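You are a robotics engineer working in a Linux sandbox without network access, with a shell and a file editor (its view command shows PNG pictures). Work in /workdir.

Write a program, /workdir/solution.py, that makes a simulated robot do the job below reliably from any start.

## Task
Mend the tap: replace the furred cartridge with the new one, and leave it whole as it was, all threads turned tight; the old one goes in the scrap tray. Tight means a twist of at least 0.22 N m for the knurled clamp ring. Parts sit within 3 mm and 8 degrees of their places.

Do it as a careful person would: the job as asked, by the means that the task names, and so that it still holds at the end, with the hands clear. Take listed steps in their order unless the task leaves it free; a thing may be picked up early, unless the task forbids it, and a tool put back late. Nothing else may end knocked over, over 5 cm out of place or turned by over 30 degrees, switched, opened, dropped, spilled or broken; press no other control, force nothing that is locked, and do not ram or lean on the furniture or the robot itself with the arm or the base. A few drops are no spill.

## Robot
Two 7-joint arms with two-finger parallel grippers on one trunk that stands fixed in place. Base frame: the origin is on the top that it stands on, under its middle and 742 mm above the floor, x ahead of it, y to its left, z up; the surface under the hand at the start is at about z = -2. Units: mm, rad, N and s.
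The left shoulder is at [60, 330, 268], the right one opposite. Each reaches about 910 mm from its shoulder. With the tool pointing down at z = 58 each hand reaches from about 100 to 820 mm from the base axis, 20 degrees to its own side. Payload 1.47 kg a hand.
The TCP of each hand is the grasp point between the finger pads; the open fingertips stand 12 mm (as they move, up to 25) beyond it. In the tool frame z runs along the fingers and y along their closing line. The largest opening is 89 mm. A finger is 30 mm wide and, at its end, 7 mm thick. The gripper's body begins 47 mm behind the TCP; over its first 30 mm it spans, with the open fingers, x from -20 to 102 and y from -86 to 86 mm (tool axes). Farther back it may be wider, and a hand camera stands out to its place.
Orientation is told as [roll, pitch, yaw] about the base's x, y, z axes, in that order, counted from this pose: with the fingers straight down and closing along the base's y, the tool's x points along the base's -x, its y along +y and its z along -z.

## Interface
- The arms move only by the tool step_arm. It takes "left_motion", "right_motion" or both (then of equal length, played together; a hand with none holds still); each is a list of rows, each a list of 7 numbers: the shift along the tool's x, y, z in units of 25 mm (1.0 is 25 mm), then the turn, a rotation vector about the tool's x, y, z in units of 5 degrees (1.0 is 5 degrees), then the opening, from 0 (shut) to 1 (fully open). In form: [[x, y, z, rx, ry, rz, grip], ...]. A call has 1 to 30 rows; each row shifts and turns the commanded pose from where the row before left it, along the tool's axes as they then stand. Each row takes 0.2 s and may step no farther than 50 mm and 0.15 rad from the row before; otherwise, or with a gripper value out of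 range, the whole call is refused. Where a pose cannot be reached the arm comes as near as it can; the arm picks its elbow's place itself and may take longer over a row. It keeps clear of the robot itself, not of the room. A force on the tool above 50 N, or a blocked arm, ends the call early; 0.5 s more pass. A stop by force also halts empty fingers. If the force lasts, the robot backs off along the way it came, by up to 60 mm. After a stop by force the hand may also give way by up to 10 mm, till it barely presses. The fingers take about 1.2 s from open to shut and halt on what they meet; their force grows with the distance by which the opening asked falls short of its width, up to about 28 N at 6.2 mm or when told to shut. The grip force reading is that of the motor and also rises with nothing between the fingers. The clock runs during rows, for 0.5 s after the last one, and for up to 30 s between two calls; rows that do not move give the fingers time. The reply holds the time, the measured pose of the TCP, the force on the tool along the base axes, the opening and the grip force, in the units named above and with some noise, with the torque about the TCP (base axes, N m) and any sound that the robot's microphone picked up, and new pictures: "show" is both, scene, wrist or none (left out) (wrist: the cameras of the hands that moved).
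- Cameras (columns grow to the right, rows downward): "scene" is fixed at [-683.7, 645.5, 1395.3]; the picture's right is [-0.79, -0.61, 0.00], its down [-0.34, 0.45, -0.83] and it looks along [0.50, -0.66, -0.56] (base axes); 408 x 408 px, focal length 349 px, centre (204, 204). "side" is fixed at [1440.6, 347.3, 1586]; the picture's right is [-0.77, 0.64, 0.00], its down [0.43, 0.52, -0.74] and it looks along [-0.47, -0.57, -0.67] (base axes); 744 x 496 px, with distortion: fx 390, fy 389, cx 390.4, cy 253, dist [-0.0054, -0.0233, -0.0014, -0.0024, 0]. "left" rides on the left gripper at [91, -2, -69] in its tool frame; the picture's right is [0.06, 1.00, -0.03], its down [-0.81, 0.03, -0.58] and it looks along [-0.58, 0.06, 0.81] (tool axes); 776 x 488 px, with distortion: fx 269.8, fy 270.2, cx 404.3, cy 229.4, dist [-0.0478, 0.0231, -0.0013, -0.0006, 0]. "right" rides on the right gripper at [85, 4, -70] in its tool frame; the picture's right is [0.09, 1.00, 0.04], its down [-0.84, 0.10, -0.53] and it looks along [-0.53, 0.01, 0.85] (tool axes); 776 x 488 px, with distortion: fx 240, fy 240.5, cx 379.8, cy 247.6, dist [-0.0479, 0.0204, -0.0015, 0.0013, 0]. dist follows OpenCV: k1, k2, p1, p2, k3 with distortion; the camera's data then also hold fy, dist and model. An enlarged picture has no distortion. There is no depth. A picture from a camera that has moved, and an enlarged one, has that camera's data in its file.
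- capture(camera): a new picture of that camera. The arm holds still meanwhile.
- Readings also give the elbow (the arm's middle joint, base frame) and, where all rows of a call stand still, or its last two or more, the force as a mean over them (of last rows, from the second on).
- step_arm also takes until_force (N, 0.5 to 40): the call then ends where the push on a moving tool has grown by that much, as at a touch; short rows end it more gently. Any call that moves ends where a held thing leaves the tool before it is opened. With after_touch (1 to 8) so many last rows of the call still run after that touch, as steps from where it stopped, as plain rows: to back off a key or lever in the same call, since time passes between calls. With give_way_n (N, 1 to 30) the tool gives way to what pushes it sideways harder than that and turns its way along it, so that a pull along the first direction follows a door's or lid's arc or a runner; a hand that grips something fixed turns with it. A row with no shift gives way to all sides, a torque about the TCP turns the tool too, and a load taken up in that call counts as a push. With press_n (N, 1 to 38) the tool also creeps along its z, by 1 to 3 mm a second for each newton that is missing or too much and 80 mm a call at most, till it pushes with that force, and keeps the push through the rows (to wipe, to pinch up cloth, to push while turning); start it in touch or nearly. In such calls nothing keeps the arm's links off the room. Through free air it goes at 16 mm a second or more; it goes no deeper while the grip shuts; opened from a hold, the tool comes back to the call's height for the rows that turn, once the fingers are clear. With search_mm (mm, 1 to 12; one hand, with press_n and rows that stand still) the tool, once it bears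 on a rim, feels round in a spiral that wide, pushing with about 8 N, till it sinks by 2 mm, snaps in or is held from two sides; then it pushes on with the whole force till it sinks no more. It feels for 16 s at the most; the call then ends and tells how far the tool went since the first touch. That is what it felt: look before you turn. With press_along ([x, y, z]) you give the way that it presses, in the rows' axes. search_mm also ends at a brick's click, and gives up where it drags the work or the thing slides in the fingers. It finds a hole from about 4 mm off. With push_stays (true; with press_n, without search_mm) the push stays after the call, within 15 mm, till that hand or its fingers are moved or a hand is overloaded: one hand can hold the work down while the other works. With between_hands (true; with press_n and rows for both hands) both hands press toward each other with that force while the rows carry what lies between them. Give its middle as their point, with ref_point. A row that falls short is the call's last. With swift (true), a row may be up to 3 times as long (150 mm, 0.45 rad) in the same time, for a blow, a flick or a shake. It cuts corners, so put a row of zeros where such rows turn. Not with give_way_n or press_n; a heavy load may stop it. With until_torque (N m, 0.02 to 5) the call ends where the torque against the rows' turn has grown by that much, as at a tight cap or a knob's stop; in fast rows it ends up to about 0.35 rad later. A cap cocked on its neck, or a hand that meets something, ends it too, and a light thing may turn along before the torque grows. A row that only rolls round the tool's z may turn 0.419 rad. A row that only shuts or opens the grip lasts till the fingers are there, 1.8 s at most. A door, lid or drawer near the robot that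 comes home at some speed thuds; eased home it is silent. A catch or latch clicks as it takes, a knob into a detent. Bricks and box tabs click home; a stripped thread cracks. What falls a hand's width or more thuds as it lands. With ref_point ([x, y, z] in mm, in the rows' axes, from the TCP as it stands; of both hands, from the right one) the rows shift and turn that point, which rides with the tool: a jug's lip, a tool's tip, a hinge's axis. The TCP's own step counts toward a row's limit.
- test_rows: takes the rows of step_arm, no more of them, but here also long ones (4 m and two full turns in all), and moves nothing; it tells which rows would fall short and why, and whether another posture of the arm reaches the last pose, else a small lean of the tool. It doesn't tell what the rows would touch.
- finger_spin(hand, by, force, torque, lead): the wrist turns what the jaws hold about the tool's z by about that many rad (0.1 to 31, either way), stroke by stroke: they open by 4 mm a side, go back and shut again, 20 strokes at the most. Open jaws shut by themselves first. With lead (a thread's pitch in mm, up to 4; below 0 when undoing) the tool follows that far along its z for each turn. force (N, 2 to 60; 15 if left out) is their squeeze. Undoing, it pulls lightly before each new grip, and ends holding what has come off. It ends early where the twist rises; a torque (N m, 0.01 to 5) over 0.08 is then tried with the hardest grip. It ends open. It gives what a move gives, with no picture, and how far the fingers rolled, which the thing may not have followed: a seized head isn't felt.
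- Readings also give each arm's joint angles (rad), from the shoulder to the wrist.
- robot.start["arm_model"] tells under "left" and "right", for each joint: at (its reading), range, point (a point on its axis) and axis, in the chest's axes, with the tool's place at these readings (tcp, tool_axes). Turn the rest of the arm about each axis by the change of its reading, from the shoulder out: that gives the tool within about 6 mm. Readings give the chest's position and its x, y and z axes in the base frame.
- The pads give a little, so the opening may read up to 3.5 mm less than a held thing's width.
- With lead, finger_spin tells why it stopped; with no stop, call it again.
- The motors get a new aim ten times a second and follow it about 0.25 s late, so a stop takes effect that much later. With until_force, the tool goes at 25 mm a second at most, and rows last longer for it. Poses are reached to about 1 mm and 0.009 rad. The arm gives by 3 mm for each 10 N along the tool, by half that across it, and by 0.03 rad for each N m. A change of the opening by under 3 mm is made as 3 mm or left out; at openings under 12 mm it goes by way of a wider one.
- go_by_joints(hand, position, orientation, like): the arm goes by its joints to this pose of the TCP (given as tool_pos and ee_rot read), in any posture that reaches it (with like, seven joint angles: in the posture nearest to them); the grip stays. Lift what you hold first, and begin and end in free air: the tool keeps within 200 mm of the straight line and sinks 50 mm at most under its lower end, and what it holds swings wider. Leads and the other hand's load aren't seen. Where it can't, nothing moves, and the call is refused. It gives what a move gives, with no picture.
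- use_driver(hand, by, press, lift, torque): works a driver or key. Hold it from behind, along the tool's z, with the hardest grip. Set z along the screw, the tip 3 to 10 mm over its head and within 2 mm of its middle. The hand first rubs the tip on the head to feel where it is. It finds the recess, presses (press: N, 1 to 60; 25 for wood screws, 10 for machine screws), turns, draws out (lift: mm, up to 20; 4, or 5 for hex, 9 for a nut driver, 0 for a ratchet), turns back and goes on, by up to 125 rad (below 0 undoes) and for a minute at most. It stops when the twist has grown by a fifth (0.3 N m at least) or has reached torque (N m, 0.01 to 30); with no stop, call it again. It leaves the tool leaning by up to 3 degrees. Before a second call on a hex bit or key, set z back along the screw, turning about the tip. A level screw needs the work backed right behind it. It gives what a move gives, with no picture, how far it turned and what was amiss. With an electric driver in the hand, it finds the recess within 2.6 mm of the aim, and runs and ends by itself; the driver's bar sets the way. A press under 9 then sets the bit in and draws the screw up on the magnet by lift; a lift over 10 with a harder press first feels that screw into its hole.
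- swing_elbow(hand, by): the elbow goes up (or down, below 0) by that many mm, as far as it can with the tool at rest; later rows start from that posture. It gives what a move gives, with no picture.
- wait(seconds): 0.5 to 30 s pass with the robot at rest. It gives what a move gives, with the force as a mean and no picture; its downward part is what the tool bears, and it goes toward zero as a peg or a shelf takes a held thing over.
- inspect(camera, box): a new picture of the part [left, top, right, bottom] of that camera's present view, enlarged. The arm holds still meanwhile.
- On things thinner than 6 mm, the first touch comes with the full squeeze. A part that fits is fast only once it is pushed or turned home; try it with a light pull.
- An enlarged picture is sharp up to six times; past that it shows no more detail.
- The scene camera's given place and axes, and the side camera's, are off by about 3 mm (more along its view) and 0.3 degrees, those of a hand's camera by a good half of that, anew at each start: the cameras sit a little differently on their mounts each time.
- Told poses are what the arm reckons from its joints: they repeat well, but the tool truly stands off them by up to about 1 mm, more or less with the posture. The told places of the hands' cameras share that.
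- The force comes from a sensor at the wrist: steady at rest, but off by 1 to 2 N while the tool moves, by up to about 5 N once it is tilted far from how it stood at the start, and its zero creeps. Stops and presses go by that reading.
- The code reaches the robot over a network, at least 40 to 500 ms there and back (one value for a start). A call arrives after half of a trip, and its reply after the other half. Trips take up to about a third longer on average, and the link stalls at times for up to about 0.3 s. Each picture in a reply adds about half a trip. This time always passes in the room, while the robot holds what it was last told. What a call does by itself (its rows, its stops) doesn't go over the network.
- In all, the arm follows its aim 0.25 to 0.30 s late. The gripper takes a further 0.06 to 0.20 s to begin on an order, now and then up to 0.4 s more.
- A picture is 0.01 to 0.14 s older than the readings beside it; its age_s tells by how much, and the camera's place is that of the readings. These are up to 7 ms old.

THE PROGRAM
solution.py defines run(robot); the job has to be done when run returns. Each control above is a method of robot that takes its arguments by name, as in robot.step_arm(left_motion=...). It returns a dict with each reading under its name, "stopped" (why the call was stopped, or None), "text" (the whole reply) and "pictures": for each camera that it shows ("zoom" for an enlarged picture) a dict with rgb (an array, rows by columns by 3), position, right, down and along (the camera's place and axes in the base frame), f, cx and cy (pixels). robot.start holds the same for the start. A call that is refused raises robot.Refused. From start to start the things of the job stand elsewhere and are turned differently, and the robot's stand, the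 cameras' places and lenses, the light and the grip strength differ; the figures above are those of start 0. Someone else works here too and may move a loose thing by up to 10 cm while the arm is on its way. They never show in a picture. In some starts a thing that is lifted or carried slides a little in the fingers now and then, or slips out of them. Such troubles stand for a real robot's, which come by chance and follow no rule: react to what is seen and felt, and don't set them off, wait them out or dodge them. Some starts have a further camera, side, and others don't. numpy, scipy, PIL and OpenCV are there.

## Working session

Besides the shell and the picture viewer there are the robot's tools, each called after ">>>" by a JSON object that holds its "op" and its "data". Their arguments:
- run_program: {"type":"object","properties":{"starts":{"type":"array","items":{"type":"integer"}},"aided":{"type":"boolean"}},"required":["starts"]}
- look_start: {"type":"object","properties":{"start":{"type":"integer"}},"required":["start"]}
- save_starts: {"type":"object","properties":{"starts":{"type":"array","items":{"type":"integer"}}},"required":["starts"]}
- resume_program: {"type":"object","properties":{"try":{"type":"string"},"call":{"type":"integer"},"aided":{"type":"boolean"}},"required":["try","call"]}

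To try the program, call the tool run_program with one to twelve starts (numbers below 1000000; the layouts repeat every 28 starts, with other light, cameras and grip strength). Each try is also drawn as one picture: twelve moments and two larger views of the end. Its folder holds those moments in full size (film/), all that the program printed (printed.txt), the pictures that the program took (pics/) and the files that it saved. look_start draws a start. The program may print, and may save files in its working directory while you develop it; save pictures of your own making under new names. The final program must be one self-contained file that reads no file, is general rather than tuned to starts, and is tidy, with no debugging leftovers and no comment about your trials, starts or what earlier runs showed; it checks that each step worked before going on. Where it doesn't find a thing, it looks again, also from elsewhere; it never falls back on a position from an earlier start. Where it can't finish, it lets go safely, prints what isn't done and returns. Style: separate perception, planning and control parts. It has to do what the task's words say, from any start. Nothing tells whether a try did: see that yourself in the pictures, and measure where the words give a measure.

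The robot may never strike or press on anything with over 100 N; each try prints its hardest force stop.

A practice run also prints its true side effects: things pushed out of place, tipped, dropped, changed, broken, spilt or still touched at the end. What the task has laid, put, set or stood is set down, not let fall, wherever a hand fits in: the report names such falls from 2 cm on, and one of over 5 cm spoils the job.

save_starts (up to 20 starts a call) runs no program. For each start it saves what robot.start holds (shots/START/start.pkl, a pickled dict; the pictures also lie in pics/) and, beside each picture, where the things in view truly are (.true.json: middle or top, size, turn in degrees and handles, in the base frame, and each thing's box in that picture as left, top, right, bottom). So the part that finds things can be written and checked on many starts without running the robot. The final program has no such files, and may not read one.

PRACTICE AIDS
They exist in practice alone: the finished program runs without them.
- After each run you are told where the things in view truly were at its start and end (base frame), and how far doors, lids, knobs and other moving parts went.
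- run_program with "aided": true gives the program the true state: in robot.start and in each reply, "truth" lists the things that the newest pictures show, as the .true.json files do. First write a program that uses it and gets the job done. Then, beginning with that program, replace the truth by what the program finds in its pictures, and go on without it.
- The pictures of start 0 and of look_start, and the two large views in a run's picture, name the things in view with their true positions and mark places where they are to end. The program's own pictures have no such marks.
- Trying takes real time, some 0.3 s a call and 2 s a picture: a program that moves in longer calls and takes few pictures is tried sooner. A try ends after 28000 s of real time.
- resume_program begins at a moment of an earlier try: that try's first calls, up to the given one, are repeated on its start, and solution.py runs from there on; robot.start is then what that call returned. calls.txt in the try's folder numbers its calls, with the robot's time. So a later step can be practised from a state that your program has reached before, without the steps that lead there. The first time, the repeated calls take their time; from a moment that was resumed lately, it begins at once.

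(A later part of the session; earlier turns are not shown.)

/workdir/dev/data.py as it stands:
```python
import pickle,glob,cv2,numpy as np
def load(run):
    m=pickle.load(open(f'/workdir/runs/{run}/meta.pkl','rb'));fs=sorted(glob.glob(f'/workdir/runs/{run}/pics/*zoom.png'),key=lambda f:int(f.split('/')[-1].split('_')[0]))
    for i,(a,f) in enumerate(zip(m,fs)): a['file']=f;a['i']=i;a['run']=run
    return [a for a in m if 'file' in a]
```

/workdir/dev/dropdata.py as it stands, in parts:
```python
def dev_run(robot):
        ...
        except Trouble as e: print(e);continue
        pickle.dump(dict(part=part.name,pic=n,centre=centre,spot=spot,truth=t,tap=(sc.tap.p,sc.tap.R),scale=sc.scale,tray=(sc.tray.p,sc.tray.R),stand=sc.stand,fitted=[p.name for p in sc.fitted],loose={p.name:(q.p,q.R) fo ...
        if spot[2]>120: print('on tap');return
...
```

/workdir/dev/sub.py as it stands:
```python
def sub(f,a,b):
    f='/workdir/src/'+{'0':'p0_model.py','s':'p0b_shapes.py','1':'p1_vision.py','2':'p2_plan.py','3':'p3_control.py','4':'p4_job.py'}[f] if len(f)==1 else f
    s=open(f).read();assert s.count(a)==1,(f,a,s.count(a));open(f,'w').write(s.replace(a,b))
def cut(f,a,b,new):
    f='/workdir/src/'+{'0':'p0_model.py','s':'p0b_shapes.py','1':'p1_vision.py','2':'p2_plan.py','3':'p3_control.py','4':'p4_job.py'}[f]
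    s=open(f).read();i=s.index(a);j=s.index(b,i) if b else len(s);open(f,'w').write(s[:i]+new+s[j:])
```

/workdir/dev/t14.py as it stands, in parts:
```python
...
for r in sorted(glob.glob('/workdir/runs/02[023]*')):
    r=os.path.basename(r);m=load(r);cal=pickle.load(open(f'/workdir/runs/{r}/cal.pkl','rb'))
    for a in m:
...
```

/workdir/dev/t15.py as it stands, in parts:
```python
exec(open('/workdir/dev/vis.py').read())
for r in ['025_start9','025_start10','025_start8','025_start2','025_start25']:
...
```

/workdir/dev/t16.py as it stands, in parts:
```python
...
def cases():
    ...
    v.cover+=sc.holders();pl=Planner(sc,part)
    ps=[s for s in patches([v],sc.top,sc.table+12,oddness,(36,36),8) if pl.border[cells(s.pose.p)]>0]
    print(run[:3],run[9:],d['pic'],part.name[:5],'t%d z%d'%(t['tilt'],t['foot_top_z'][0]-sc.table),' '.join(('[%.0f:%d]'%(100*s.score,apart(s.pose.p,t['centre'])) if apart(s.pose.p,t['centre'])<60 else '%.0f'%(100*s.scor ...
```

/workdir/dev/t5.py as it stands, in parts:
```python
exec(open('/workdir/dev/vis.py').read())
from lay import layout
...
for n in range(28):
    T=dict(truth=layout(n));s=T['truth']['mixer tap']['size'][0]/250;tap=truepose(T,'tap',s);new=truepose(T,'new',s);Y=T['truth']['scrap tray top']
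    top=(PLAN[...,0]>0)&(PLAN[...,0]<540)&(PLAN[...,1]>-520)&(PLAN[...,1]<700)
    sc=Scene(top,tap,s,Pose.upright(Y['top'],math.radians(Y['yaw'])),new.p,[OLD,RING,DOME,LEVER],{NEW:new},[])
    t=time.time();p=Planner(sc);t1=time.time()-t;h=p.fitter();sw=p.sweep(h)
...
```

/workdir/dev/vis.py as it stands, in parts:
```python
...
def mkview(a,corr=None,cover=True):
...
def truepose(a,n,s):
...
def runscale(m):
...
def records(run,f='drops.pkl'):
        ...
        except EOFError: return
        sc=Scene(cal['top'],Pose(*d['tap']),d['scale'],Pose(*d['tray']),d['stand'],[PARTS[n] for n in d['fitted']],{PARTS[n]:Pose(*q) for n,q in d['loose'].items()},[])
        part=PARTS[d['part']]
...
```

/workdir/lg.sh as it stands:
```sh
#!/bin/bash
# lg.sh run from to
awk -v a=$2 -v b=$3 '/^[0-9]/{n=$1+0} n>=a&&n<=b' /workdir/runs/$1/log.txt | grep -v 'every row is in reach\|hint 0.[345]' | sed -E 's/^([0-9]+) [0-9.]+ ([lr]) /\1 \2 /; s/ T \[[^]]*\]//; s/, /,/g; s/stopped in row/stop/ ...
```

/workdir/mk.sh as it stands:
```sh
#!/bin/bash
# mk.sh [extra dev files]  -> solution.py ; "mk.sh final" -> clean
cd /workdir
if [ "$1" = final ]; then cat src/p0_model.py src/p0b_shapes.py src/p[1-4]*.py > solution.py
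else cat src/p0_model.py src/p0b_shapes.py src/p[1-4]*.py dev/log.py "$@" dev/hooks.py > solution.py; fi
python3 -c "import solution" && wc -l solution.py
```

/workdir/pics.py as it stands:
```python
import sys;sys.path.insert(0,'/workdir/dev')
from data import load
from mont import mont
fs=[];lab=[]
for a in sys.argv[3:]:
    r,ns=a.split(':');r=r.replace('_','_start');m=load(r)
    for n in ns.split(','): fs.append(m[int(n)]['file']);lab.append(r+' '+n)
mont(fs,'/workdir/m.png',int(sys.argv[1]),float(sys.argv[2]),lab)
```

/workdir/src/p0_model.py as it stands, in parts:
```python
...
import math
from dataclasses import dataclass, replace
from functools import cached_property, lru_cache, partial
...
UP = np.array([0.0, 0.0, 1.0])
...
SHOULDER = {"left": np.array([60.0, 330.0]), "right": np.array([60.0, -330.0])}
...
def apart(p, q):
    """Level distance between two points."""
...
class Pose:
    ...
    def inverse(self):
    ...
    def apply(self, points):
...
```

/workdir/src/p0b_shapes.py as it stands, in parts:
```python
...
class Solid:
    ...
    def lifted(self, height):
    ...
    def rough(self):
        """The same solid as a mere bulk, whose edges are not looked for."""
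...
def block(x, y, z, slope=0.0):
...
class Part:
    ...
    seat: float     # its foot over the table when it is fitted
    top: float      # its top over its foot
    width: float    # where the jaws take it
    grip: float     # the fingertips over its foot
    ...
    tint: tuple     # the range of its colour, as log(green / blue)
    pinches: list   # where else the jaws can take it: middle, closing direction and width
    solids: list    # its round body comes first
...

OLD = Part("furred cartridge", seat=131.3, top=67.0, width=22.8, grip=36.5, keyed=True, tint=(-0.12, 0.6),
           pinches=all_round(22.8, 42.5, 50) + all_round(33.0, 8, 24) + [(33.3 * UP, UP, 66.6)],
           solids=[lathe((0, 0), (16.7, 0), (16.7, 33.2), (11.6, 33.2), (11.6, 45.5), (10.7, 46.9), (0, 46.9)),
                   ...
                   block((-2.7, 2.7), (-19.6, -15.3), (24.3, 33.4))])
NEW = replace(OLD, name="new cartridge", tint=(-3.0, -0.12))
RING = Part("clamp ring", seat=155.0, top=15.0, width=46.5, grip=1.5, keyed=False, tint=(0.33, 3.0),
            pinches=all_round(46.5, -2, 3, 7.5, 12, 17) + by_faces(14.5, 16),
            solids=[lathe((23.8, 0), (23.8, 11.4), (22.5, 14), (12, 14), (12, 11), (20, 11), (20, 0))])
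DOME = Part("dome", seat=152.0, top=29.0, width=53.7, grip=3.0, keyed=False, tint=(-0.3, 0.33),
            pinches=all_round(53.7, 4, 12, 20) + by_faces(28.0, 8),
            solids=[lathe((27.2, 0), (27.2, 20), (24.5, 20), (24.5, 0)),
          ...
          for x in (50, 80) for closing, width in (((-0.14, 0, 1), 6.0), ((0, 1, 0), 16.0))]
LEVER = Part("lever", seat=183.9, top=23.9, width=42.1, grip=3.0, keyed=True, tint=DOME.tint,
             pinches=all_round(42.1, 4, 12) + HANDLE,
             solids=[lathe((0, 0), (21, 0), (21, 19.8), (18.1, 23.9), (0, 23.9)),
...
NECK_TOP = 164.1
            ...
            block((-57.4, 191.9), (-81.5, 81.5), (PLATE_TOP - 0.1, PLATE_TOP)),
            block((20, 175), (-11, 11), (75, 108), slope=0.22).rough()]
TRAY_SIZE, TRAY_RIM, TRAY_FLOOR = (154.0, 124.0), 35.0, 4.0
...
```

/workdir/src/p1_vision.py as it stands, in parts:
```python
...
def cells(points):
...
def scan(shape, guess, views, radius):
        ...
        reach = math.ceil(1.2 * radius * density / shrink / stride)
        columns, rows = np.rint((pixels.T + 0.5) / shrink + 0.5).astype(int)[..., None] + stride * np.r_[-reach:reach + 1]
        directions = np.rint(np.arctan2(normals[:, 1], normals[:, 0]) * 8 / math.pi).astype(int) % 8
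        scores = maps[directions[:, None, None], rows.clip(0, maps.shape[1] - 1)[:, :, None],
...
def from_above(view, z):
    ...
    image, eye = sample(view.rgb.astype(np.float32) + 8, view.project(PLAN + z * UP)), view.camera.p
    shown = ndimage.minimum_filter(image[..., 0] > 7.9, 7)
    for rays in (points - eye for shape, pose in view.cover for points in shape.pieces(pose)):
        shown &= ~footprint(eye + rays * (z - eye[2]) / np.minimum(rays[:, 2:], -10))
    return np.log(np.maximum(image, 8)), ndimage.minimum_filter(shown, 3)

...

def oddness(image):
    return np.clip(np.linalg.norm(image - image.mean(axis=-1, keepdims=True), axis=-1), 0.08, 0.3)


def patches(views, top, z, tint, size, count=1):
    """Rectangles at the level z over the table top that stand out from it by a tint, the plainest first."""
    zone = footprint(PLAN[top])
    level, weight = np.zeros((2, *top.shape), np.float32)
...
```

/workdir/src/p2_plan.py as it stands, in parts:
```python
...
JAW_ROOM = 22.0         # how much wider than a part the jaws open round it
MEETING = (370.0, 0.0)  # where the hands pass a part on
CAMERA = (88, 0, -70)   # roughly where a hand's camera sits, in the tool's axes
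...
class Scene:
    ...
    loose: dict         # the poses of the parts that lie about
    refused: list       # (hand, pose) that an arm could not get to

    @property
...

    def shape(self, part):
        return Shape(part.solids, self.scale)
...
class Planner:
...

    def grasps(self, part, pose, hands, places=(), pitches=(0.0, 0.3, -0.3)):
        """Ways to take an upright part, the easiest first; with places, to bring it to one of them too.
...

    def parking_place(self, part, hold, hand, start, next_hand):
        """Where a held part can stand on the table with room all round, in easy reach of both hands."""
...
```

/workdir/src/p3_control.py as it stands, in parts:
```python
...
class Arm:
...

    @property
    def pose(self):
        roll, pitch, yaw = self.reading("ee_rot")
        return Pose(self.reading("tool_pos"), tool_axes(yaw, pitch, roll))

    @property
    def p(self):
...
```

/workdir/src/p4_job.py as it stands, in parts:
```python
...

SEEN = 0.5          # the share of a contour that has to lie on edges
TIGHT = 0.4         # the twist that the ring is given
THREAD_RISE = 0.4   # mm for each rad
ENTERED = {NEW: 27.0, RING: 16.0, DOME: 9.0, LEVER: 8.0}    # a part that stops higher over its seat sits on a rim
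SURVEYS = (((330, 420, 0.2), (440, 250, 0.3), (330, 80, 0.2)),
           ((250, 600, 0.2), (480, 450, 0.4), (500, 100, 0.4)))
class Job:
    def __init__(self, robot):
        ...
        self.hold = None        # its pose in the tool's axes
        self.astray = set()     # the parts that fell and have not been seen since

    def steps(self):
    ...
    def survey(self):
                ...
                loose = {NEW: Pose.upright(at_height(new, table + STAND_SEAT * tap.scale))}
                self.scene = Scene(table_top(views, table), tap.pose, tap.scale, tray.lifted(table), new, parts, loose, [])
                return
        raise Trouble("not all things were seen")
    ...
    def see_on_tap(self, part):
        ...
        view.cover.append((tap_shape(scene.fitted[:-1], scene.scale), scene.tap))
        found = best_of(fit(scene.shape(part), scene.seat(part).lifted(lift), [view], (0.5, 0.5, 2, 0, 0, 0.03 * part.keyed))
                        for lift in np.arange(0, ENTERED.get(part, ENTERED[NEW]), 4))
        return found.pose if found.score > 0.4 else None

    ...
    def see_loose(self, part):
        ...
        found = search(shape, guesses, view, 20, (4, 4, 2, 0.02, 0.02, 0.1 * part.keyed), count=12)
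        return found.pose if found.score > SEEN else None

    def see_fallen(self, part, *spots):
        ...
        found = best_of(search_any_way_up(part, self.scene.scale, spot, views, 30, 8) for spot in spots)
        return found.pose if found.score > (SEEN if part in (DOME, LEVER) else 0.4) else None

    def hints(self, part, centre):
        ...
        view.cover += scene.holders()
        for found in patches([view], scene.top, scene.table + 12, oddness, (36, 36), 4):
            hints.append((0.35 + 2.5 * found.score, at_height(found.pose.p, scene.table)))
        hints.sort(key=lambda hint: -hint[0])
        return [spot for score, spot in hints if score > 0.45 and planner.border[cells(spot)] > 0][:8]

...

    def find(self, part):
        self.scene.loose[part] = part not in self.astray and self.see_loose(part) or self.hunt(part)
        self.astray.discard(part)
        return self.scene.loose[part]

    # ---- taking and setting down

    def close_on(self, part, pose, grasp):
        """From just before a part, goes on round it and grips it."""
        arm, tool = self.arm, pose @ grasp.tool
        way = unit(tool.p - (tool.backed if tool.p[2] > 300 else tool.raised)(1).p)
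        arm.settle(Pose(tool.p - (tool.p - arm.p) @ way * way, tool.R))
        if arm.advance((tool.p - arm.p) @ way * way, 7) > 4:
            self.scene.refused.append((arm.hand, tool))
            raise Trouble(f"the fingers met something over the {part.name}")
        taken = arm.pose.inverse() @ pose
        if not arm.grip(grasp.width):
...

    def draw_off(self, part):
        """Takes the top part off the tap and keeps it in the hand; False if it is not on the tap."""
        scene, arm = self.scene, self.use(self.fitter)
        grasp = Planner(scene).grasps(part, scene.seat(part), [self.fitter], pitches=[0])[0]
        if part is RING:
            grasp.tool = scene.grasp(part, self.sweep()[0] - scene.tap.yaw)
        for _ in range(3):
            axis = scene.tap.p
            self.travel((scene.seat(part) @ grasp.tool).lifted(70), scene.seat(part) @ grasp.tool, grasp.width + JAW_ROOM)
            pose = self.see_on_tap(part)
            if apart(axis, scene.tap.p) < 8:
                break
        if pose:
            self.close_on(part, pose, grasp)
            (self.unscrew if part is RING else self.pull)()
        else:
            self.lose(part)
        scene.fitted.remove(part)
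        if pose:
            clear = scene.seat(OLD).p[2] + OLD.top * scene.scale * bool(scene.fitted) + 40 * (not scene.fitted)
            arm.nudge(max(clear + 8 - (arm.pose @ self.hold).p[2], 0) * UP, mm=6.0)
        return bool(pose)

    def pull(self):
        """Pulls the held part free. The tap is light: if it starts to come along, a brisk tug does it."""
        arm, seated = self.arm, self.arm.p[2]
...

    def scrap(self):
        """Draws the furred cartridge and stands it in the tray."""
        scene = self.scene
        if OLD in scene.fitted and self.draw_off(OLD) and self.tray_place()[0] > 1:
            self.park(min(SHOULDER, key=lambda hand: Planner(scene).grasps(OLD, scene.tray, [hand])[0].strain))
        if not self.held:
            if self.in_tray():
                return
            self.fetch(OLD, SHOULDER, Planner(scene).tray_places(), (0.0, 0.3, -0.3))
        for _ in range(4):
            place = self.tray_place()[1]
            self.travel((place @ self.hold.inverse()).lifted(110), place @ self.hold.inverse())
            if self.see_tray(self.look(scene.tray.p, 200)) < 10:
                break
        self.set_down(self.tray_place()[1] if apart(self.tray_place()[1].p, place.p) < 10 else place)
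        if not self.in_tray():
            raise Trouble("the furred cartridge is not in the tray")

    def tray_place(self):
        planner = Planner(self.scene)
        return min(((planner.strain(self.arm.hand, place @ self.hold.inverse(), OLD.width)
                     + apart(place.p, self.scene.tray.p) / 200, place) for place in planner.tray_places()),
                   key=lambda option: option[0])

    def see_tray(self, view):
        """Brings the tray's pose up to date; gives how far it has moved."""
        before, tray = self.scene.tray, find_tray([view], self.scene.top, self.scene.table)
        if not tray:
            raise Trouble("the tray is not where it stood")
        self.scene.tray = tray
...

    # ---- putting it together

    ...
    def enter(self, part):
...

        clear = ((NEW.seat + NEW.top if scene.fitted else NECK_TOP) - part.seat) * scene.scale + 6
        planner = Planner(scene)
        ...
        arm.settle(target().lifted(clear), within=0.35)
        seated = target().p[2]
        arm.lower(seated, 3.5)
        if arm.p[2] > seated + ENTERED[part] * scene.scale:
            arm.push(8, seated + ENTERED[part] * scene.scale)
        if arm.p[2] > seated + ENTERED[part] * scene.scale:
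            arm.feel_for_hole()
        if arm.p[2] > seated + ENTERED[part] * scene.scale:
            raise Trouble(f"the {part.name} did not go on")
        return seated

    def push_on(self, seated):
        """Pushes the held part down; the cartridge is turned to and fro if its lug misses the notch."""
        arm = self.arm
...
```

```bash
cd /workdir && cat > dev/scores.py <<'E'
import re,glob,sys,collections,numpy as np
D=collections.defaultdict(list)
for pat in sys.argv[1:]:
  for f in glob.glob(f'/workdir/runs/{pat}*/log.txt'):
    for l in open(f):
        m=re.match(r'# < (see_\w+|close_on) ([a-z ]*?) ?(\d\.\d\d) (.*)',l)
        if m and m[1]!='see_tray':
            D[m[1]+' '+(m[2] if m[1]!='see_tap' else '')+(' NONE' if m[4].startswith('None') else '')].append((float(m[3]),f.split('/')[3].replace('start','')))
for k,v in sorted(D.items()):
    v.sort(reverse='NONE' in k);print(k,len(v),'med %.2f'%np.median([a for a,_ in v]),*['%.2f@%s'%a for a in v[:4]])
E
python3 dev/scores.py 023 025; grep -E '^# (<|PRINT).*furred' runs/025_start4/log.txt | cut -c1-110 | head -20; python3 pics.py 3 0.66 025_4:24,25,26 025_9:29,30,34
```

```text
close_on clamp ring 49 med 0.84 0.55@025_12 0.62@025_12 0.71@025_4 0.74@025_8
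close_on dome 48 med 0.76 0.63@025_25 0.63@025_4 0.64@025_8 0.67@025_16
close_on furred cartridge 32 med 0.65 0.50@025_9 0.57@025_9 0.59@023_23 0.59@025_16
close_on lever 46 med 0.86 0.70@025_27 0.77@025_8 0.78@025_25 0.79@025_10
close_on new cartridge 33 med 0.76 0.64@023_26 0.70@025_10 0.71@025_4 0.72@025_12
see_fallen clamp ring 14 med 0.48 0.43@025_9 0.44@025_9 0.44@025_9 0.44@025_9
see_fallen clamp ring NONE 1 med 0.00 0.00@025_9
see_fallen dome 10 med 0.69 0.59@025_16 0.62@025_2 0.66@025_16 0.67@025_25
see_fallen dome NONE 64 med 0.27 0.48@025_2 0.44@025_2 0.44@025_2 0.43@025_2
see_fallen furred cartridge 11 med 0.59 0.52@025_2 0.55@025_4 0.55@025_8 0.55@025_9
see_fallen furred cartridge NONE 7 med 0.24 0.24@025_9 0.24@025_4 0.24@025_4 0.24@025_3
see_fallen lever 10 med 0.73 0.54@025_12 0.62@025_27 0.62@025_8 0.70@025_27
see_fallen lever NONE 62 med 0.32 0.50@025_12 0.45@025_12 0.43@025_12 0.43@025_12
see_fallen new cartridge 9 med 0.65 0.55@025_27 0.56@025_12 0.61@025_27 0.65@025_10
see_held clamp ring 43 med 0.86 0.55@025_12 0.76@025_8 0.78@025_16 0.80@023_26
see_held dome 40 med 0.76 0.63@025_25 0.66@025_8 0.67@023_20 0.67@025_27
see_held furred cartridge 26 med 0.73 0.41@025_8 0.64@023_15 0.65@025_9 0.65@025_9
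see_held lever 38 med 0.87 0.77@025_4 0.78@025_25 0.79@025_8 0.81@025_4
see_held new cartridge 27 med 0.78 0.70@025_9 0.72@025_10 0.72@025_10 0.74@025_10
see_loose clamp ring 43 med 0.76 0.66@025_9 0.67@025_8 0.67@025_9 0.69@025_4
see_loose clamp ring NONE 7 med 0.47 0.49@025_9 0.49@025_9 0.47@025_9 0.47@025_9
see_loose dome 38 med 0.79 0.66@025_12 0.68@025_16 0.70@025_16 0.72@025_25
see_loose dome NONE 3 med 0.04 0.10@025_12 0.04@025_10 0.03@023_23
see_loose furred cartridge 28 med 0.64 0.53@025_2 0.53@025_8 0.56@025_2 0.57@025_12
see_loose furred cartridge NONE 2 med 0.50 0.50@025_4 0.50@025_4
see_loose lever 41 med 0.80 0.68@025_8 0.72@025_4 0.73@025_4 0.74@023_25
see_loose lever NONE 9 med 0.26 0.27@025_12 0.26@025_12 0.26@025_12 0.26@025_12
see_loose new cartridge 24 med 0.68 0.62@025_8 0.63@025_16 0.63@025_4 0.65@023_25
see_on_tap clamp ring 38 med 0.82 0.71@025_4 0.74@025_8 0.76@025_9 0.77@023_20
see_on_tap dome 37 med 0.73 0.63@025_4 0.63@025_8 0.64@025_8 0.67@023_17
see_on_tap dome NONE 1 med 0.20 0.20@025_4
see_on_tap furred cartridge 20 med 0.65 0.50@025_9 0.59@023_23 0.59@025_16 0.59@025_4
see_on_tap furred cartridge NONE 1 med 0.33 0.33@025_2
see_on_tap lever 35 med 0.89 0.79@025_4 0.82@025_9 0.83@025_4 0.84@025_10
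see_on_tap new cartridge 19 med 0.72 0.67@025_9 0.68@025_12 0.69@023_21 0.69@025_4
see_tap  430 med 0.68 0.44@025_9 0.45@023_15 0.45@023_26 0.45@025_8
# < see_on_tap furred cartridge 0.59 err [0.0, -1.2, 0.1] yaw -1.2 t 0.0/0
# < close_on furred cartridge 0.59 err [0.0, -1.2, 0.1] yaw -1.2 t 0.0/0
# < see_held furred cartridge 0.70 err [0.1, -0.7, 1.3] yaw -1.9 t 0.3/0 hold [ 0.5 -0.2 -0.1]
# < see_loose furred cartridge 0.50 None true [319.0, 17.0, 27.0] tilt 0
# < see_fallen furred cartridge 0.21 None
# < see_fallen furred cartridge 0.24 None
# < see_fallen furred cartridge 0.55 err [-0.3, -0.6, 0.3] yaw -0.0 t 0.3/0
# PRINT found furred cartridge tilt 0 z -0
# < see_loose furred cartridge 0.50 None true [319.0, 17.0, 27.0] tilt 0
# < see_fallen furred cartridge 0.21 None
# < see_fallen furred cartridge 0.24 None
# < see_fallen furred cartridge 0.56 err [-0.3, -0.8, -0.2] yaw 0.1 t 0.3/0
# PRINT found furred cartridge tilt 0 z -1
# < close_on furred cartridge 0.62 err [1.1, 0.5, 2.8] yaw 0.1 t 0.0/0
# < see_held furred cartridge 0.67 err [1.5, 0.8, 2.7] yaw 0.6 t 0.6/1 hold [11.9 -0.5  2.2]
# < see_loose furred cartridge 0.64 err [0.8, 1.4, 4.1] yaw -0.1 t 0.3/0
```

View /workdir/m.png

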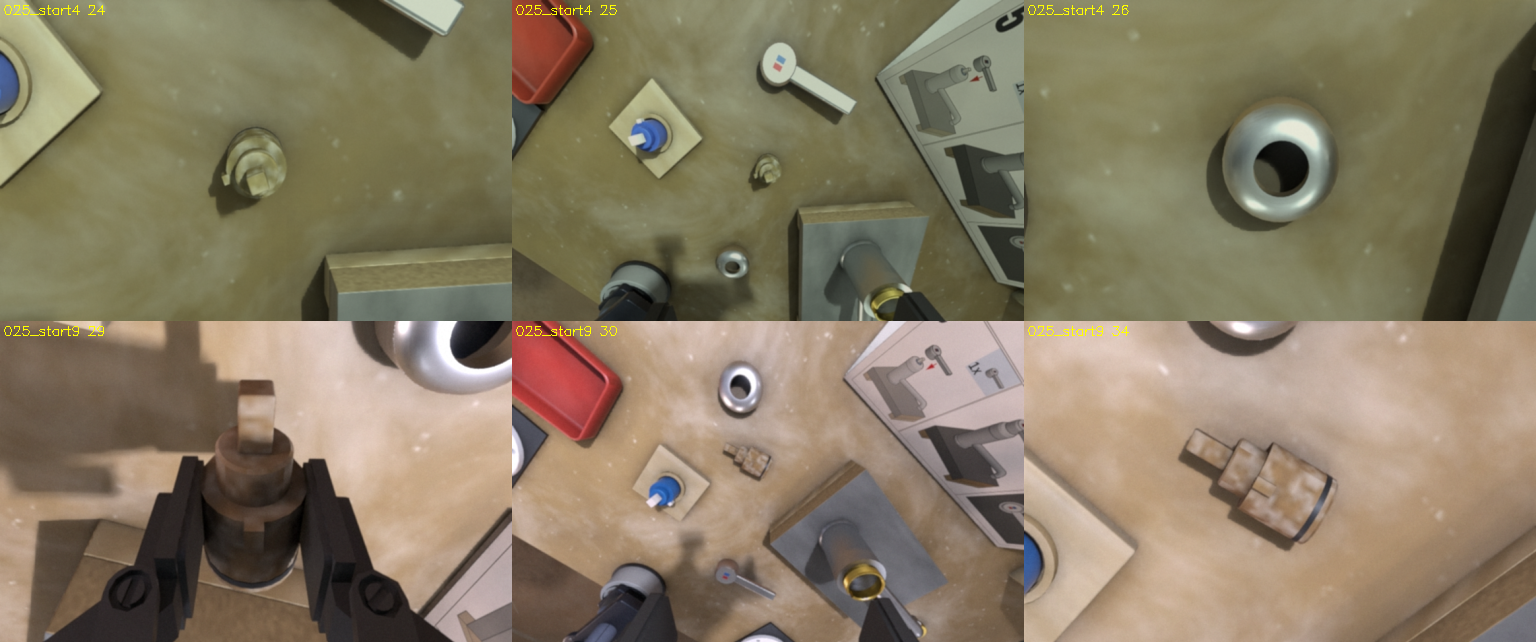

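```bash
cd /workdir && cat > /tmp/e.py <<'E'
import sys;sys.path.insert(0,'/workdir/dev')
from sub import *
cut('1','def oddness(','def patches(','''def oddness(image):
    """How much a place differs from the table by its colour or by sharp edges."""
    grey = image.mean(axis=-1)
    return np.clip(np.linalg.norm(image - grey[..., None], axis=-1) + 1.5 * abs(grey - blur(grey, 1.5)), 0.1, 0.32)


''')
sub('4','''SEEN = 0.5          # the share of a contour that has to lie on edges
''','')
sub('4','ENTERED = {','''SEEN = {OLD: 0.4, NEW: 0.45, RING: 0.4, DOME: 0.53, LEVER: 0.55}    # the share of a contour that has to lie on edges
ENTERED = {''')
sub('4','found.score > SEEN else None','found.score > SEEN[part] else None')
sub('4','found.score > (SEEN if part in (DOME, LEVER) else 0.4) else None','found.score > SEEN[part] else None')
E
python3 /tmp/e.py; cd dev; python3 t16.py | grep -vE 'z-?[0-9]+ \['; cd ..; ./lg.sh 025_start9 194 345 130 | grep -E '^# (> (pick|set_down|park)|< see_(held|fallen|loose)|PRINT)|until_force.: 3.5' | cut -c1-125
```

```text
021 11 22 clamp t180 z0 12 [11:12] 10 10 9
021 11 26 furre t90 z57 13 11 11 10 9
021 9 26 furre t90 z-5 13 12 10 10 9
022 10 17 dome t180 z0 13 [13:21] 11 10 10
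022 11 14 lever t18 z-26 14 10 10 [10:57] 8
022 11 24 furre t90 z-7 11 [10:25] 10 9 9
022 3 23 furre t31 z144 13 10 9 9 8
022 9 30 furre t90 z-7 10 9 9 8 8
025 10 17 dome t0 z0 13 [13:8] 12 11 10
025 12 93 new c t90 z-2 15 15 [15:8] 14 10
025 12 115 clamp t180 z0 18 14 [12:10] 10 10
025 16 50 dome t180 z0 13 [11:15] 11 10 7
025 2 30 furre t8 z147 12 9 9 9 8
025 2 57 clamp t0 z0 14 [12:11] 10 8 8
025 2 90 dome t90 z-10 18 [16:7] 10 9 8
025 27 32 new c t90 z-2 13 [12:15] 12 11 9
025 27 85 lever t175 z-9 15 [15:42] [13:37] 13 11
025 3 23 furre t21 z147 13 11 10 8 8
025 4 59 clamp t0 z60 11 11 10 9 9
025 4 72 dome t0 z60 10 10 9 9 8
025 8 24 furre t90 z-7 11 [10:28] 9 9 9
025 9 23 furre t90 z-1 10 10 9 [9:24] 8
025 9 38 furre t90 z0 9 9 9 9 9
# < see_fallen furred cartridge 0.61 err [-1.9,0.6,-3.6] yaw -168.1 t 91.3/90
# PRINT found furred cartridge tilt 91 z 18
# < see_loose furred cartridge 0.65 err [-2.8,-0.1,-7.0] yaw -167.7 t 92.2/90
# > pick furred cartridge right 1.95 w35 pitch 90
# > park furred cartridge
# > set_down furred cartridge
# < see_held furred cartridge 0.65 err [-1.1,1.0,-4.4] yaw 179.9 t 89.5/89 hold [-25.3  -0.  -44.4]
213 r 18 [352.6,39.8,31.1] [0.0,-0.5,-67.8] F [0.5,-0.8,0.8] w 35.2 27.2 el 520 {'until_force': 3.5} stop 12 (right hand): ; 
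# < see_fallen furred cartridge 0.24 None
# < see_fallen furred cartridge 0.63 err [-1.6,1.4,-3.2] yaw -173.0 t 90.2/90
# PRINT found furred cartridge tilt 90 z 17
# > pick furred cartridge right 1.43 w35 pitch 68
# > park furred cartridge
# PRINT Trying again: the part left the fingers
# < see_fallen furred cartridge 0.55 err [-0.4,0.2,-2.5] yaw 179.1 t 92.1/90
# PRINT found furred cartridge tilt 92 z 19
# < see_loose furred cartridge 0.62 err [-0.6,0.3,-2.9] yaw -179.7 t 92.3/90
# > pick furred cartridge right 1.89 w24 pitch 90
# > park furred cartridge
# > set_down furred cartridge
# < see_held furred cartridge 0.74 err [-1.7,0.7,-3.0] yaw -179.8 t 89.5/88 hold [ 52.7   0.  -44.6]
279 r 19 [342.0,64.5,31.5] [-0.2,0.5,112.9] F [0.5,-0.6,-0.4] w 24.4 27.8 el 521 {'until_force': 3.5} stop 12 (right hand): ;
# < see_fallen furred cartridge 0.61 err [-1.3,1.9,-3.1] yaw 178.4 t 89.8/90
# PRINT found furred cartridge tilt 90 z 17
# > pick furred cartridge left 0.94 w35 pitch 45
# > park furred cartridge
# > set_down furred cartridge
# < see_held furred cartridge 0.73 err [-4.8,0.9,2.0] yaw -174.0 t 2.9/3 hold [ 17.6   1.5 -26.2]
312 l 19 [393.9,244.2,37.6] [-0.5,-42.2,158.5] F [-0.5,-0.3,0.4] w 35.2 28.3 el 496 {'until_force': 3.5} stop 10 (left hand):
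# < see_loose furred cartridge 0.58 err [-2.7,0.1,0.2] yaw 0.1 t 0.1/0
# > pick furred cartridge right 0.11 w24 pitch 0
# > set_down furred cartridge
# < see_held furred cartridge 0.65 err [-1.5,0.4,0.8] yaw 0.3 t 0.4/0 hold [ 0.2 -0.2 -0.2]
338 r 19 [238.5,267.6,63.4] [-0.2,-0.4,179.5] F [0.2,-0.6,1.0] w 24.4 27.7 el 456 {'until_force': 3.5} stop 11 (right hand): 
# < see_loose furred cartridge 0.68 err [-3.3,0.1,0.8] yaw -0.1 t 0.3/0
```

```bash
cd /workdir && cat > /tmp/e.py <<'E'
import sys;sys.path.insert(0,'/workdir/dev')
from sub import *
sub('s','''            block((20, 175), (-11, 11)''','''            block((-57.4, 191.9), (-81.5, 81.5), (20, PLATE_TOP - 1)).rough(),
            block((20, 175), (-11, 11)''')
sub('1','ndimage.minimum_filter(shown, 3)','ndimage.minimum_filter(shown, 7)')
sub('1','''    shown = ndimage.minimum_filter(image[..., 0] > 7.9, 7)
''','''    shown = image[..., 0] > 7.9
''')
E
python3 /tmp/e.py; cd dev; python3 t16.py > /tmp/o; grep -vE 'z-?[0-9]+ \[' /tmp/o; grep furre /tmp/o | grep -E 'z-?[0-9]+ \['; cat > t15.py <<'E'
from t16 import *
ims=[]
for run,d,sc,part,v,t in cases():
    if (run,d['pic']) in [('025_start9',38),('022_start11',14),('025_start12',115),('021_start9',26)]:
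        v.cover+=sc.holders();im,sh=from_above(v,sc.table+12)
        o=oddness(im-np.median(im[sh&sc.top],axis=0))
        a=(np.exp(im)-8).clip(0,255)[...,::-1]*(0.4+0.6*sh[...,None]);b=np.dstack([o*780*sh,o*780*sh,o*780*sh*0+120*sc.top])
        c=cells(np.array(t['centre']));ims.append(np.vstack([x[20:260,c[1]-110:c[1]+110] for x in(a,b)]))
cv2.imwrite('/workdir/m.png',cv2.resize(np.hstack(ims).astype(np.uint8),None,fx=1.6,fy=1.6))
E
python3 t15.py
```

```text
021 11 22 clamp t180 z0 11 [11:12] 10 7 7
021 11 26 furre t90 z57 10 10 9 8 8
021 16 14 lever t175 z49 13 [12:55] 10 9 3
021 9 26 furre t90 z-5 12 12 12 10 9
022 11 14 lever t18 z-26 13 9 [9:57] 9 7
022 3 23 furre t31 z144 13 10 8 8 7
022 9 30 furre t90 z-7 9 9 [8:15] 8 8
025 10 17 dome t0 z0 13 [12:8] 12 11 10
025 12 93 new c t90 z-2 17 15 14 [13:17] 10
025 12 115 clamp t180 z0 18 15 [14:10] 10 10
025 12 130 dome t0 z0 15 [15:1] 12 11 9
025 16 50 dome t180 z0 13 [12:15] 10 9 7
025 2 30 furre t8 z147 9 8 8 8 8
025 2 57 clamp t0 z0 14 [13:11] 10 9 7
025 2 90 dome t90 z-10 17 [17:10] 9 8 8
025 27 32 new c t90 z-2 12 [12:9] 10 7 7
025 27 85 lever t175 z-9 15 [15:42] [13:37] 12 9
025 3 23 furre t21 z147 14 10 9 7 7
025 4 59 clamp t0 z60 11 10 9 9 7
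025 4 72 dome t0 z60 11 10 9 9 8
025 8 14 lever t175 z-10 13 [13:55] [13:29] 10 9
025 8 24 furre t90 z-7 11 [10:25] 9 8 8
025 9 23 furre t90 z-1 10 9 [9:17] 8 8
025 9 30 furre t90 z-1 11 9 9 [8:22] 8
025 9 38 furre t90 z0 9 9 9 [8:23] 8
021 16 27 furre t90 z-4 [14:35] 13 10 10 [7:14]
022 11 24 furre t90 z-7 [12:25] 11 9 8 7
022 11 32 furre t0 z0 [14:5] 10 10 9 6
025 4 25 furre t0 z0 [13:11] 12 10 10 10
025 8 31 furre t0 z0 [14:16] 11 9 7 7
025 8 36 furre t0 z0 [13:23] 8 7 7 5
```

View /workdir/m.png

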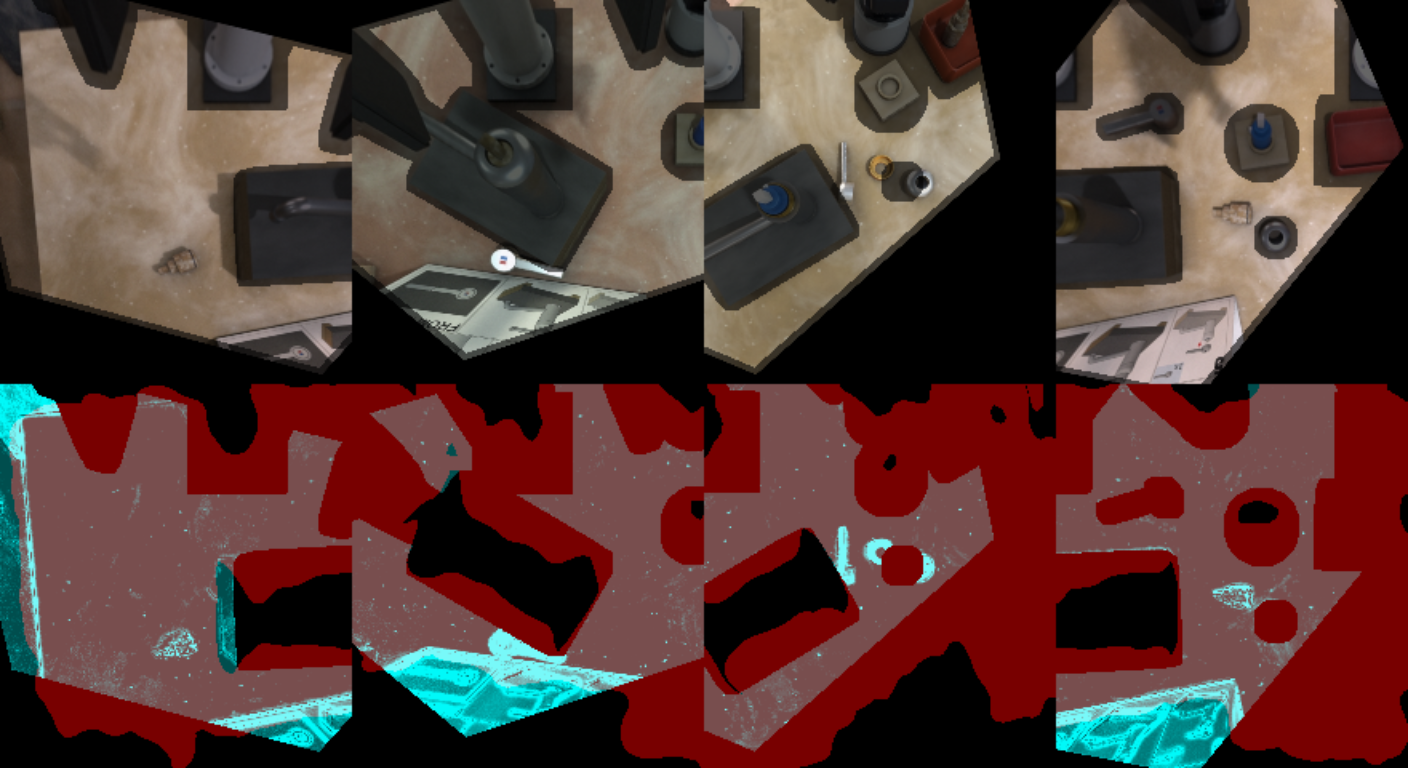

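```bash
cd /workdir && sed -i 's/(36,36),8) if pl.border\[cells(s.pose.p)\]>0/(36,36),12) if pl.border[cells(s.pose.p)]>35/' dev/t16.py; cd dev; python3 t16.py > /tmp/o; grep -vE 'z-?[0-9]+ \[' /tmp/o; cd ..; awk 'length>120{print FILENAME":"FNR}' src/*
```

```text
021 11 26 furre t90 z57 10 7 7
022 3 23 furre t31 z144 8 7 5 5 4
025 10 17 dome t0 z0 13 [12:8] 11 6 5
025 12 93 new c t90 z-2 17 15 [13:17] 10 4
025 12 115 clamp t180 z0 18 15 [14:10] 10 2
025 12 130 dome t0 z0 15 [15:1] 8 8
025 2 30 furre t8 z147 9 8 8 8
025 2 57 clamp t0 z0 14 [13:11] 10 9 7
025 2 90 dome t90 z-10 17 [17:10] 6 6 6
025 3 23 furre t21 z147 9 7 7 5 5
025 4 59 clamp t0 z60 11
025 4 72 dome t0 z60 
src/p1_vision.py:179
src/p4_job.py:119
src/p4_job.py:167
src/p4_job.py:358
```

```bash
cd /workdir && cp -r src src_v2 && cat > /tmp/e.py <<'E'
import sys;sys.path.insert(0,'/workdir/dev')
from sub import *
sub('4','oddness, (36, 36), 4)','oddness, (36, 36), 12)')
sub('4','0.35 + 2.5 * found.score','0.3 + 2.8 * found.score')
sub('4','score > 0.45 and planner.border[cells(spot)] > 0]','score > 0.47 and planner.border[cells(spot)] > 30]')
sub('1','''        columns, rows = np.rint((pixels.T + 0.5) / shrink + 0.5).astype(int)[..., None] + stride * np.r_[-reach:reach + 1]
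''','''        steps = stride * np.arange(-reach, reach + 1)
        columns, rows = np.rint((pixels.T + 0.5) / shrink + 0.5).astype(int)[..., None] + steps
''')
sub('4','''                self.scene = Scene(table_top(views, table), tap.pose, tap.scale, tray.lifted(table), new, parts, loose, [])
''','''                self.scene = Scene(table_top(views, table), tap.pose, tap.scale, tray.lifted(table), new, parts, loose)
''')
sub('2','''    refused: list       # (hand, pose) that an arm could not get to
''','''    astray: set = field(default_factory=set)        # loose parts that fell and have not been seen since
    refused: list = field(default_factory=list)     # (hand, pose) that an arm could not get to
''')
sub('0','import dataclass, replace','import dataclass, field, replace')
sub('4','''        self.astray = set()     # the parts that fell and have not been seen since
''','')
s=open('/workdir/src/p4_job.py').read().replace('self.astray','self.scene.astray');open('/workdir/src/p4_job.py','w').write(s)
sub('/workdir/dev/vis.py',".items()},[])",".items()})")
sub('/workdir/dev/t5.py',"{NEW:new},[])","{NEW:new})")
cut('4','    def find(self','    # ---- taking and','''    def find(self, part):
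        scene = self.scene
        pose = None if part in scene.astray else self.see_loose(part)
        scene.loose[part] = pose or self.hunt(part)
        scene.astray.discard(part)
        return scene.loose[part]

    def see_tray(self, view):
        """Brings the tray's pose up to date; gives how far it has moved."""
        before, tray = self.scene.tray, find_tray([view], self.scene.top, self.scene.table)
        if not tray:
            raise Trouble("the tray is not where it stood")
        self.scene.tray = tray
        return apart(before.p, tray.p)

''')
sub('4','''        found = best_of(fit(scene.shape(part), scene.seat(part).lifted(lift), [view], (0.5, 0.5, 2, 0, 0, 0.03 * part.keyed))
                        for lift in np.arange(0, ENTERED.get(part, ENTERED[NEW]), 4))
''','''        doubt = (0.5, 0.5, 2, 0, 0, 0.03 * part.keyed)
        found = best_of(fit(scene.shape(part), scene.seat(part).lifted(lift), [view], doubt)
                        for lift in np.arange(0, part.entry, 4))
''')
cut('4','SEEN = {','SURVEYS =','')
s=open('/workdir/src/p4_job.py').read().replace('SEEN[part]','part.seen');open('/workdir/src/p4_job.py','w').write(s)
cut('4','''        seated = target().p[2]
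''','    def push_on(','''        seated = target().p[2]
        entered = seated + part.entry * scene.scale
        arm.lower(seated, 3.5)
        if arm.p[2] > entered:
            arm.push(8, entered)
        if arm.p[2] > entered:
            arm.feel_for_hole()
        if arm.p[2] > entered:
            raise Trouble(f"the {part.name} did not go on")
        return seated

''')
sub('s','''    top: float      # its top over its foot
''','''    entry: float    # if it stops higher than this over its seat, it bears on a rim
    top: float      # its top over its foot
''')
sub('s','''    pinches: list ''','''    seen: float     # the share of its contour that has to lie on edges of a picture
    pinches: list ''')
sub('s','''OLD = Part("furred cartridge", seat=131.3, top=67.0, width=22.8, grip=36.5, keyed=True, tint=(-0.12, 0.6),
           pinches=''','''OLD = Part("furred cartridge", seat=131.3, entry=27.0, top=67.0, width=22.8, grip=36.5, keyed=True,
           tint=(-0.12, 0.6), seen=0.4,
           pinches=''')
sub('s','tint=(-3.0, -0.12))','tint=(-3.0, -0.12), seen=0.45)')
sub('s','''seat=155.0, top=15.0, width=46.5, grip=1.5, keyed=False, tint=(0.33, 3.0),
''','''seat=155.0, entry=16.0, top=15.0, width=46.5, grip=1.5, keyed=False,
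            tint=(0.33, 3.0), seen=0.4,
''')
sub('s','''seat=152.0, top=29.0, width=53.7, grip=3.0, keyed=False, tint=(-0.3, 0.33),
''','''seat=152.0, entry=9.0, top=29.0, width=53.7, grip=3.0, keyed=False,
            tint=(-0.3, 0.33), seen=0.53,
''')
sub('s','''seat=183.9, top=23.9, width=42.1, grip=3.0, keyed=True, tint=DOME.tint,
''','''seat=183.9, entry=8.0, top=23.9, width=42.1, grip=3.0, keyed=True,
             tint=DOME.tint, seen=0.55,
''')
cut('4','    def draw_off(','    def pull(','''    def draw_off(self, part):
        """Takes the top part off the tap and keeps it in the hand; False if it is not on the tap."""
        scene, arm = self.scene, self.use(self.fitter)
        grasp = Planner(scene).grasps(part, scene.seat(part), [self.fitter], pitches=[0])[0]
        if part is RING:
            grasp.tool = scene.grasp(part, self.sweep()[0] - scene.tap.yaw)
        tool = scene.seat(part) @ grasp.tool
        self.travel(tool.lifted(70), tool, grasp.width + JAW_ROOM)
        pose = self.see_on_tap(part)
        if apart(tool.p, scene.tap.p) > 8:
            raise Trouble("the tap has moved")
        if not pose:
            scene.fitted.remove(part)
            self.lose(part)
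            return False
        self.close_on(part, pose, grasp)
        if part is RING:
            self.unscrew()
        else:
            self.pull()
        scene.fitted.remove(part)
        arm.nudge(max(scene.summit + 13 - (arm.pose @ self.hold).p[2], 0) * UP, mm=6.0)
        return True

''')
sub('2','''    def shape(self, part):''','''    @property
    def summit(self):
        """The height of the open tap's highest point: its spindle's end, or its neck."""
        return self.table + self.scale * (NEW.seat + NEW.top if self.fitted else NECK_TOP)

    def shape(self, part):''')
sub('4','clear = ((NEW.seat + NEW.top if scene.fitted else NECK_TOP) - part.seat) * scene.scale + 6','clear = scene.summit + 6 - scene.seat(part).p[2]')
cut('4','    def scrap(self','    # ---- putting it','''    def scrap(self):
        """Draws the furred cartridge and stands it in the tray, by way of the table if the other hand has to."""
        scene = self.scene

        def tray_place():
            return Planner(scene).tray_place(self.hold, self.arm.hand)

        if OLD in scene.fitted and self.draw_off(OLD) and tray_place()[0] > 1:
            self.park(Planner(scene).grasps(OLD, scene.tray, SHOULDER)[0].hand)
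        if not self.held:
            if self.in_tray():
                return
            self.fetch(OLD, SHOULDER, Planner(scene).tray_places(), PITCHES)
        for _ in range(4):
            place = tray_place()[1]
            self.travel((place @ self.hold.inverse()).lifted(110), place @ self.hold.inverse())
            if self.see_tray(self.look(scene.tray.p, 200)) < 10:
                break
        self.set_down(place)
        if not self.in_tray():
            raise Trouble("the furred cartridge is not in the tray")

    def in_tray(self):
        middle = self.find(OLD).apply(OLD.top / 3 * UP)
        if apart(middle, self.scene.tray.p) < 180:
            self.see_tray(self.look_down(self.scene.tray.p, 250))
        return within(self.scene.tray, np.subtract(TRAY_SIZE, 30), middle)

''')
sub('2','''    def parking_place(''','''    def tray_place(self, hold, hand):
        """The strain and the pose of the easiest place in the tray for the held cartridge."""
        return cheapest((self.strain(hand, place @ hold.inverse(), OLD.width) + apart(place.p, self.scene.tray.p) / 200,
                         place) for place in self.tray_places())

    def parking_place(''')
sub('2','pitches=(0.0, 0.3, -0.3)):','pitches=PITCHES):')
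sub('2','''MEETING =''','''PITCHES = (0.0, 0.3, -0.3)
MEETING =''')
E
python3 /tmp/e.py; ./mk.sh; awk 'length>120{print FILENAME":"FNR}' src/*; cat > dev/t18.py <<'E'
exec(open('/workdir/dev/vis.py').read())
import time,os
parts=[OLD,RING,DOME,LEVER];seen=set()
for r in sorted(glob.glob('/workdir/runs/0[23][0-35-9]*'))[::-1]:
    r=os.path.basename(r)
    if r[9:] in seen or not os.path.exists(f'/workdir/runs/{r}/cal.pkl'): continue
    seen.add(r[9:]);m=load(r)
    if int(r[9:])%2!=int(sys.argv[1]): continue
    views=[mkview(a) for a in m[:6]];T={}
    for a in m[:6]: T.update(a['truth'])
    top=table_top(views,0.0);s,z=runscale(m);P=truepose(dict(truth=T),'tap',s)
    t=time.time();f=find_tap(views,top,parts);pp=patches(views, top, PLATE_TOP, greyness, PLATE_SIZE, 2)
    y=patches(views, top, 0.8 * TRAY_RIM, redness, TRAY_SIZE,2);b=patches(views, top, 40, blueness, (30, 30),2)
    ty=[(patches([mkview(a)], top, z+0.8 * TRAY_RIM, redness, TRAY_SIZE)[0]) for a in m if a['tag'].strip() in('scrap','in_tray')]
    print(r,'plate %.2f/%.2f'%(pp[0].score,pp[1].score),f and 'tap %.2f e%d'%(f.score,apart(f.pose.p,P.p)),'tray %.2f/%.2f e%d'%(y[0].score,y[1].score,apart(y[0].pose.p,T['scrap tray top']['top'])),'new %.2f/%.2f e%d'%(b[0].score,b[1].score,apart(b[0].pose.p,T['new cartridge']['centre'])),*['%.2f:%d'%(q.score,apart(q.pose.p,T['scrap tray top']['top'])) for q in ty],flush=True)
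E
export OMP_NUM_THREADS=1 OPENBLAS_NUM_THREADS=1; (python3 dev/t18.py 0 > /tmp/a0 & python3 dev/t18.py 1 > /tmp/a1; wait); sort /tmp/a0 /tmp/a1
```

```text
1884 solution.py
020_start22 plate 0.16/0.12 tap 0.56 e2 tray 0.24/0.06 e12 new 0.33/0.16 e6 0.20:16 0.21:20 0.16:12
021_start13 plate 0.19/0.14 tap 0.67 e1 tray 0.29/0.06 e11 new 0.38/0.01 e7
021_start5 plate 0.17/0.12 tap 0.63 e2 tray 0.18/0.04 e8 new 0.25/0.01 e4
021_start7 plate 0.17/0.12 tap 0.57 e3 tray 0.30/0.06 e9 new 0.30/0.08 e1
022_start0 plate 0.14/0.11 tap 0.60 e3 tray 0.30/0.06 e7 new 0.30/0.01 e2 0.23:10 0.24:7
022_start11 plate 0.20/0.15 tap 0.61 e4 tray 0.23/0.04 e14 new 0.33/0.06 e7 0.19:12 0.18:15 0.15:14
023_start15 plate 0.16/0.15 tap 0.59 e1 tray 0.31/0.07 e17 new 0.31/0.01 e1 0.32:15 0.28:2 0.27:1
023_start17 plate 0.23/0.14 tap 0.62 e0 tray 0.31/0.06 e12 new 0.38/0.08 e5 0.26:22 0.30:23 0.26:13 0.24:11
023_start19 plate 0.25/0.13 tap 0.65 e3 tray 0.30/0.06 e10 new 0.39/0.02 e6 0.26:10 0.25:10 0.25:10 0.25:10
023_start20 plate 0.18/0.14 tap 0.63 e2 tray 0.31/0.05 e10 new 0.31/0.01 e2 0.26:10 0.25:8
023_start21 plate 0.21/0.15 tap 0.67 e0 tray 0.31/0.07 e9 new 0.34/0.01 e4 0.27:10 0.24:4
023_start23 plate 0.23/0.16 tap 0.64 e4 tray 0.27/0.05 e7 new 0.34/0.01 e5 0.22:11 0.24:8 0.22:5
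023_start24 plate 0.22/0.16 tap 0.54 e1 tray 0.33/0.05 e8 new 0.39/0.01 e5 0.31:2 0.30:4
023_start26 plate 0.21/0.15 tap 0.55 e2 tray 0.30/0.05 e8 new 0.25/0.01 e3 0.28:7 0.27:2
025_start10 plate 0.23/0.16 tap 0.55 e0 tray 0.31/0.06 e6 new 0.36/0.01 e3 0.26:12 0.23:9
025_start12 plate 0.24/0.13 tap 0.64 e0 tray 0.31/0.06 e11 new 0.29/0.00 e7 0.29:19 0.29:12 0.27:5
025_start16 plate 0.24/0.15 tap 0.55 e3 tray 0.32/0.06 e7 new 0.37/0.01 e7 0.26:13 0.25:2
025_start2 plate 0.25/0.16 None tray 0.35/0.08 e9 new 0.36/0.01 e8 0.33:5 0.32:8 0.32:4
025_start25 plate 0.23/0.16 tap 0.68 e1 tray 0.28/0.06 e10 new 0.29/0.03 e7 0.24:9 0.26:9 0.23:3
025_start27 plate 0.21/0.11 tap 0.61 e3 tray 0.18/0.05 e15 new 0.18/0.01 e5 0.17:18 0.17:21 0.14:9
025_start3 plate 0.24/0.16 tap 0.58 e2 tray 0.26/0.06 e9 new 0.33/0.03 e6 0.20:6 0.18:9
025_start4 plate 0.22/0.15 tap 0.60 e1 tray 0.33/0.07 e7 new 0.24/0.04 e5 0.34:1 0.31:3
025_start8 plate 0.17/0.17 tap 0.49 e2 tray 0.31/0.07 e8 new 0.37/0.10 e4 0.30:5 0.31:8 0.31:7 0.26:7
025_start9 plate 0.21/0.15 tap 0.64 e1 tray 0.33/0.07 e4 new 0.37/0.01 e3 0.31:7 0.30:4
```

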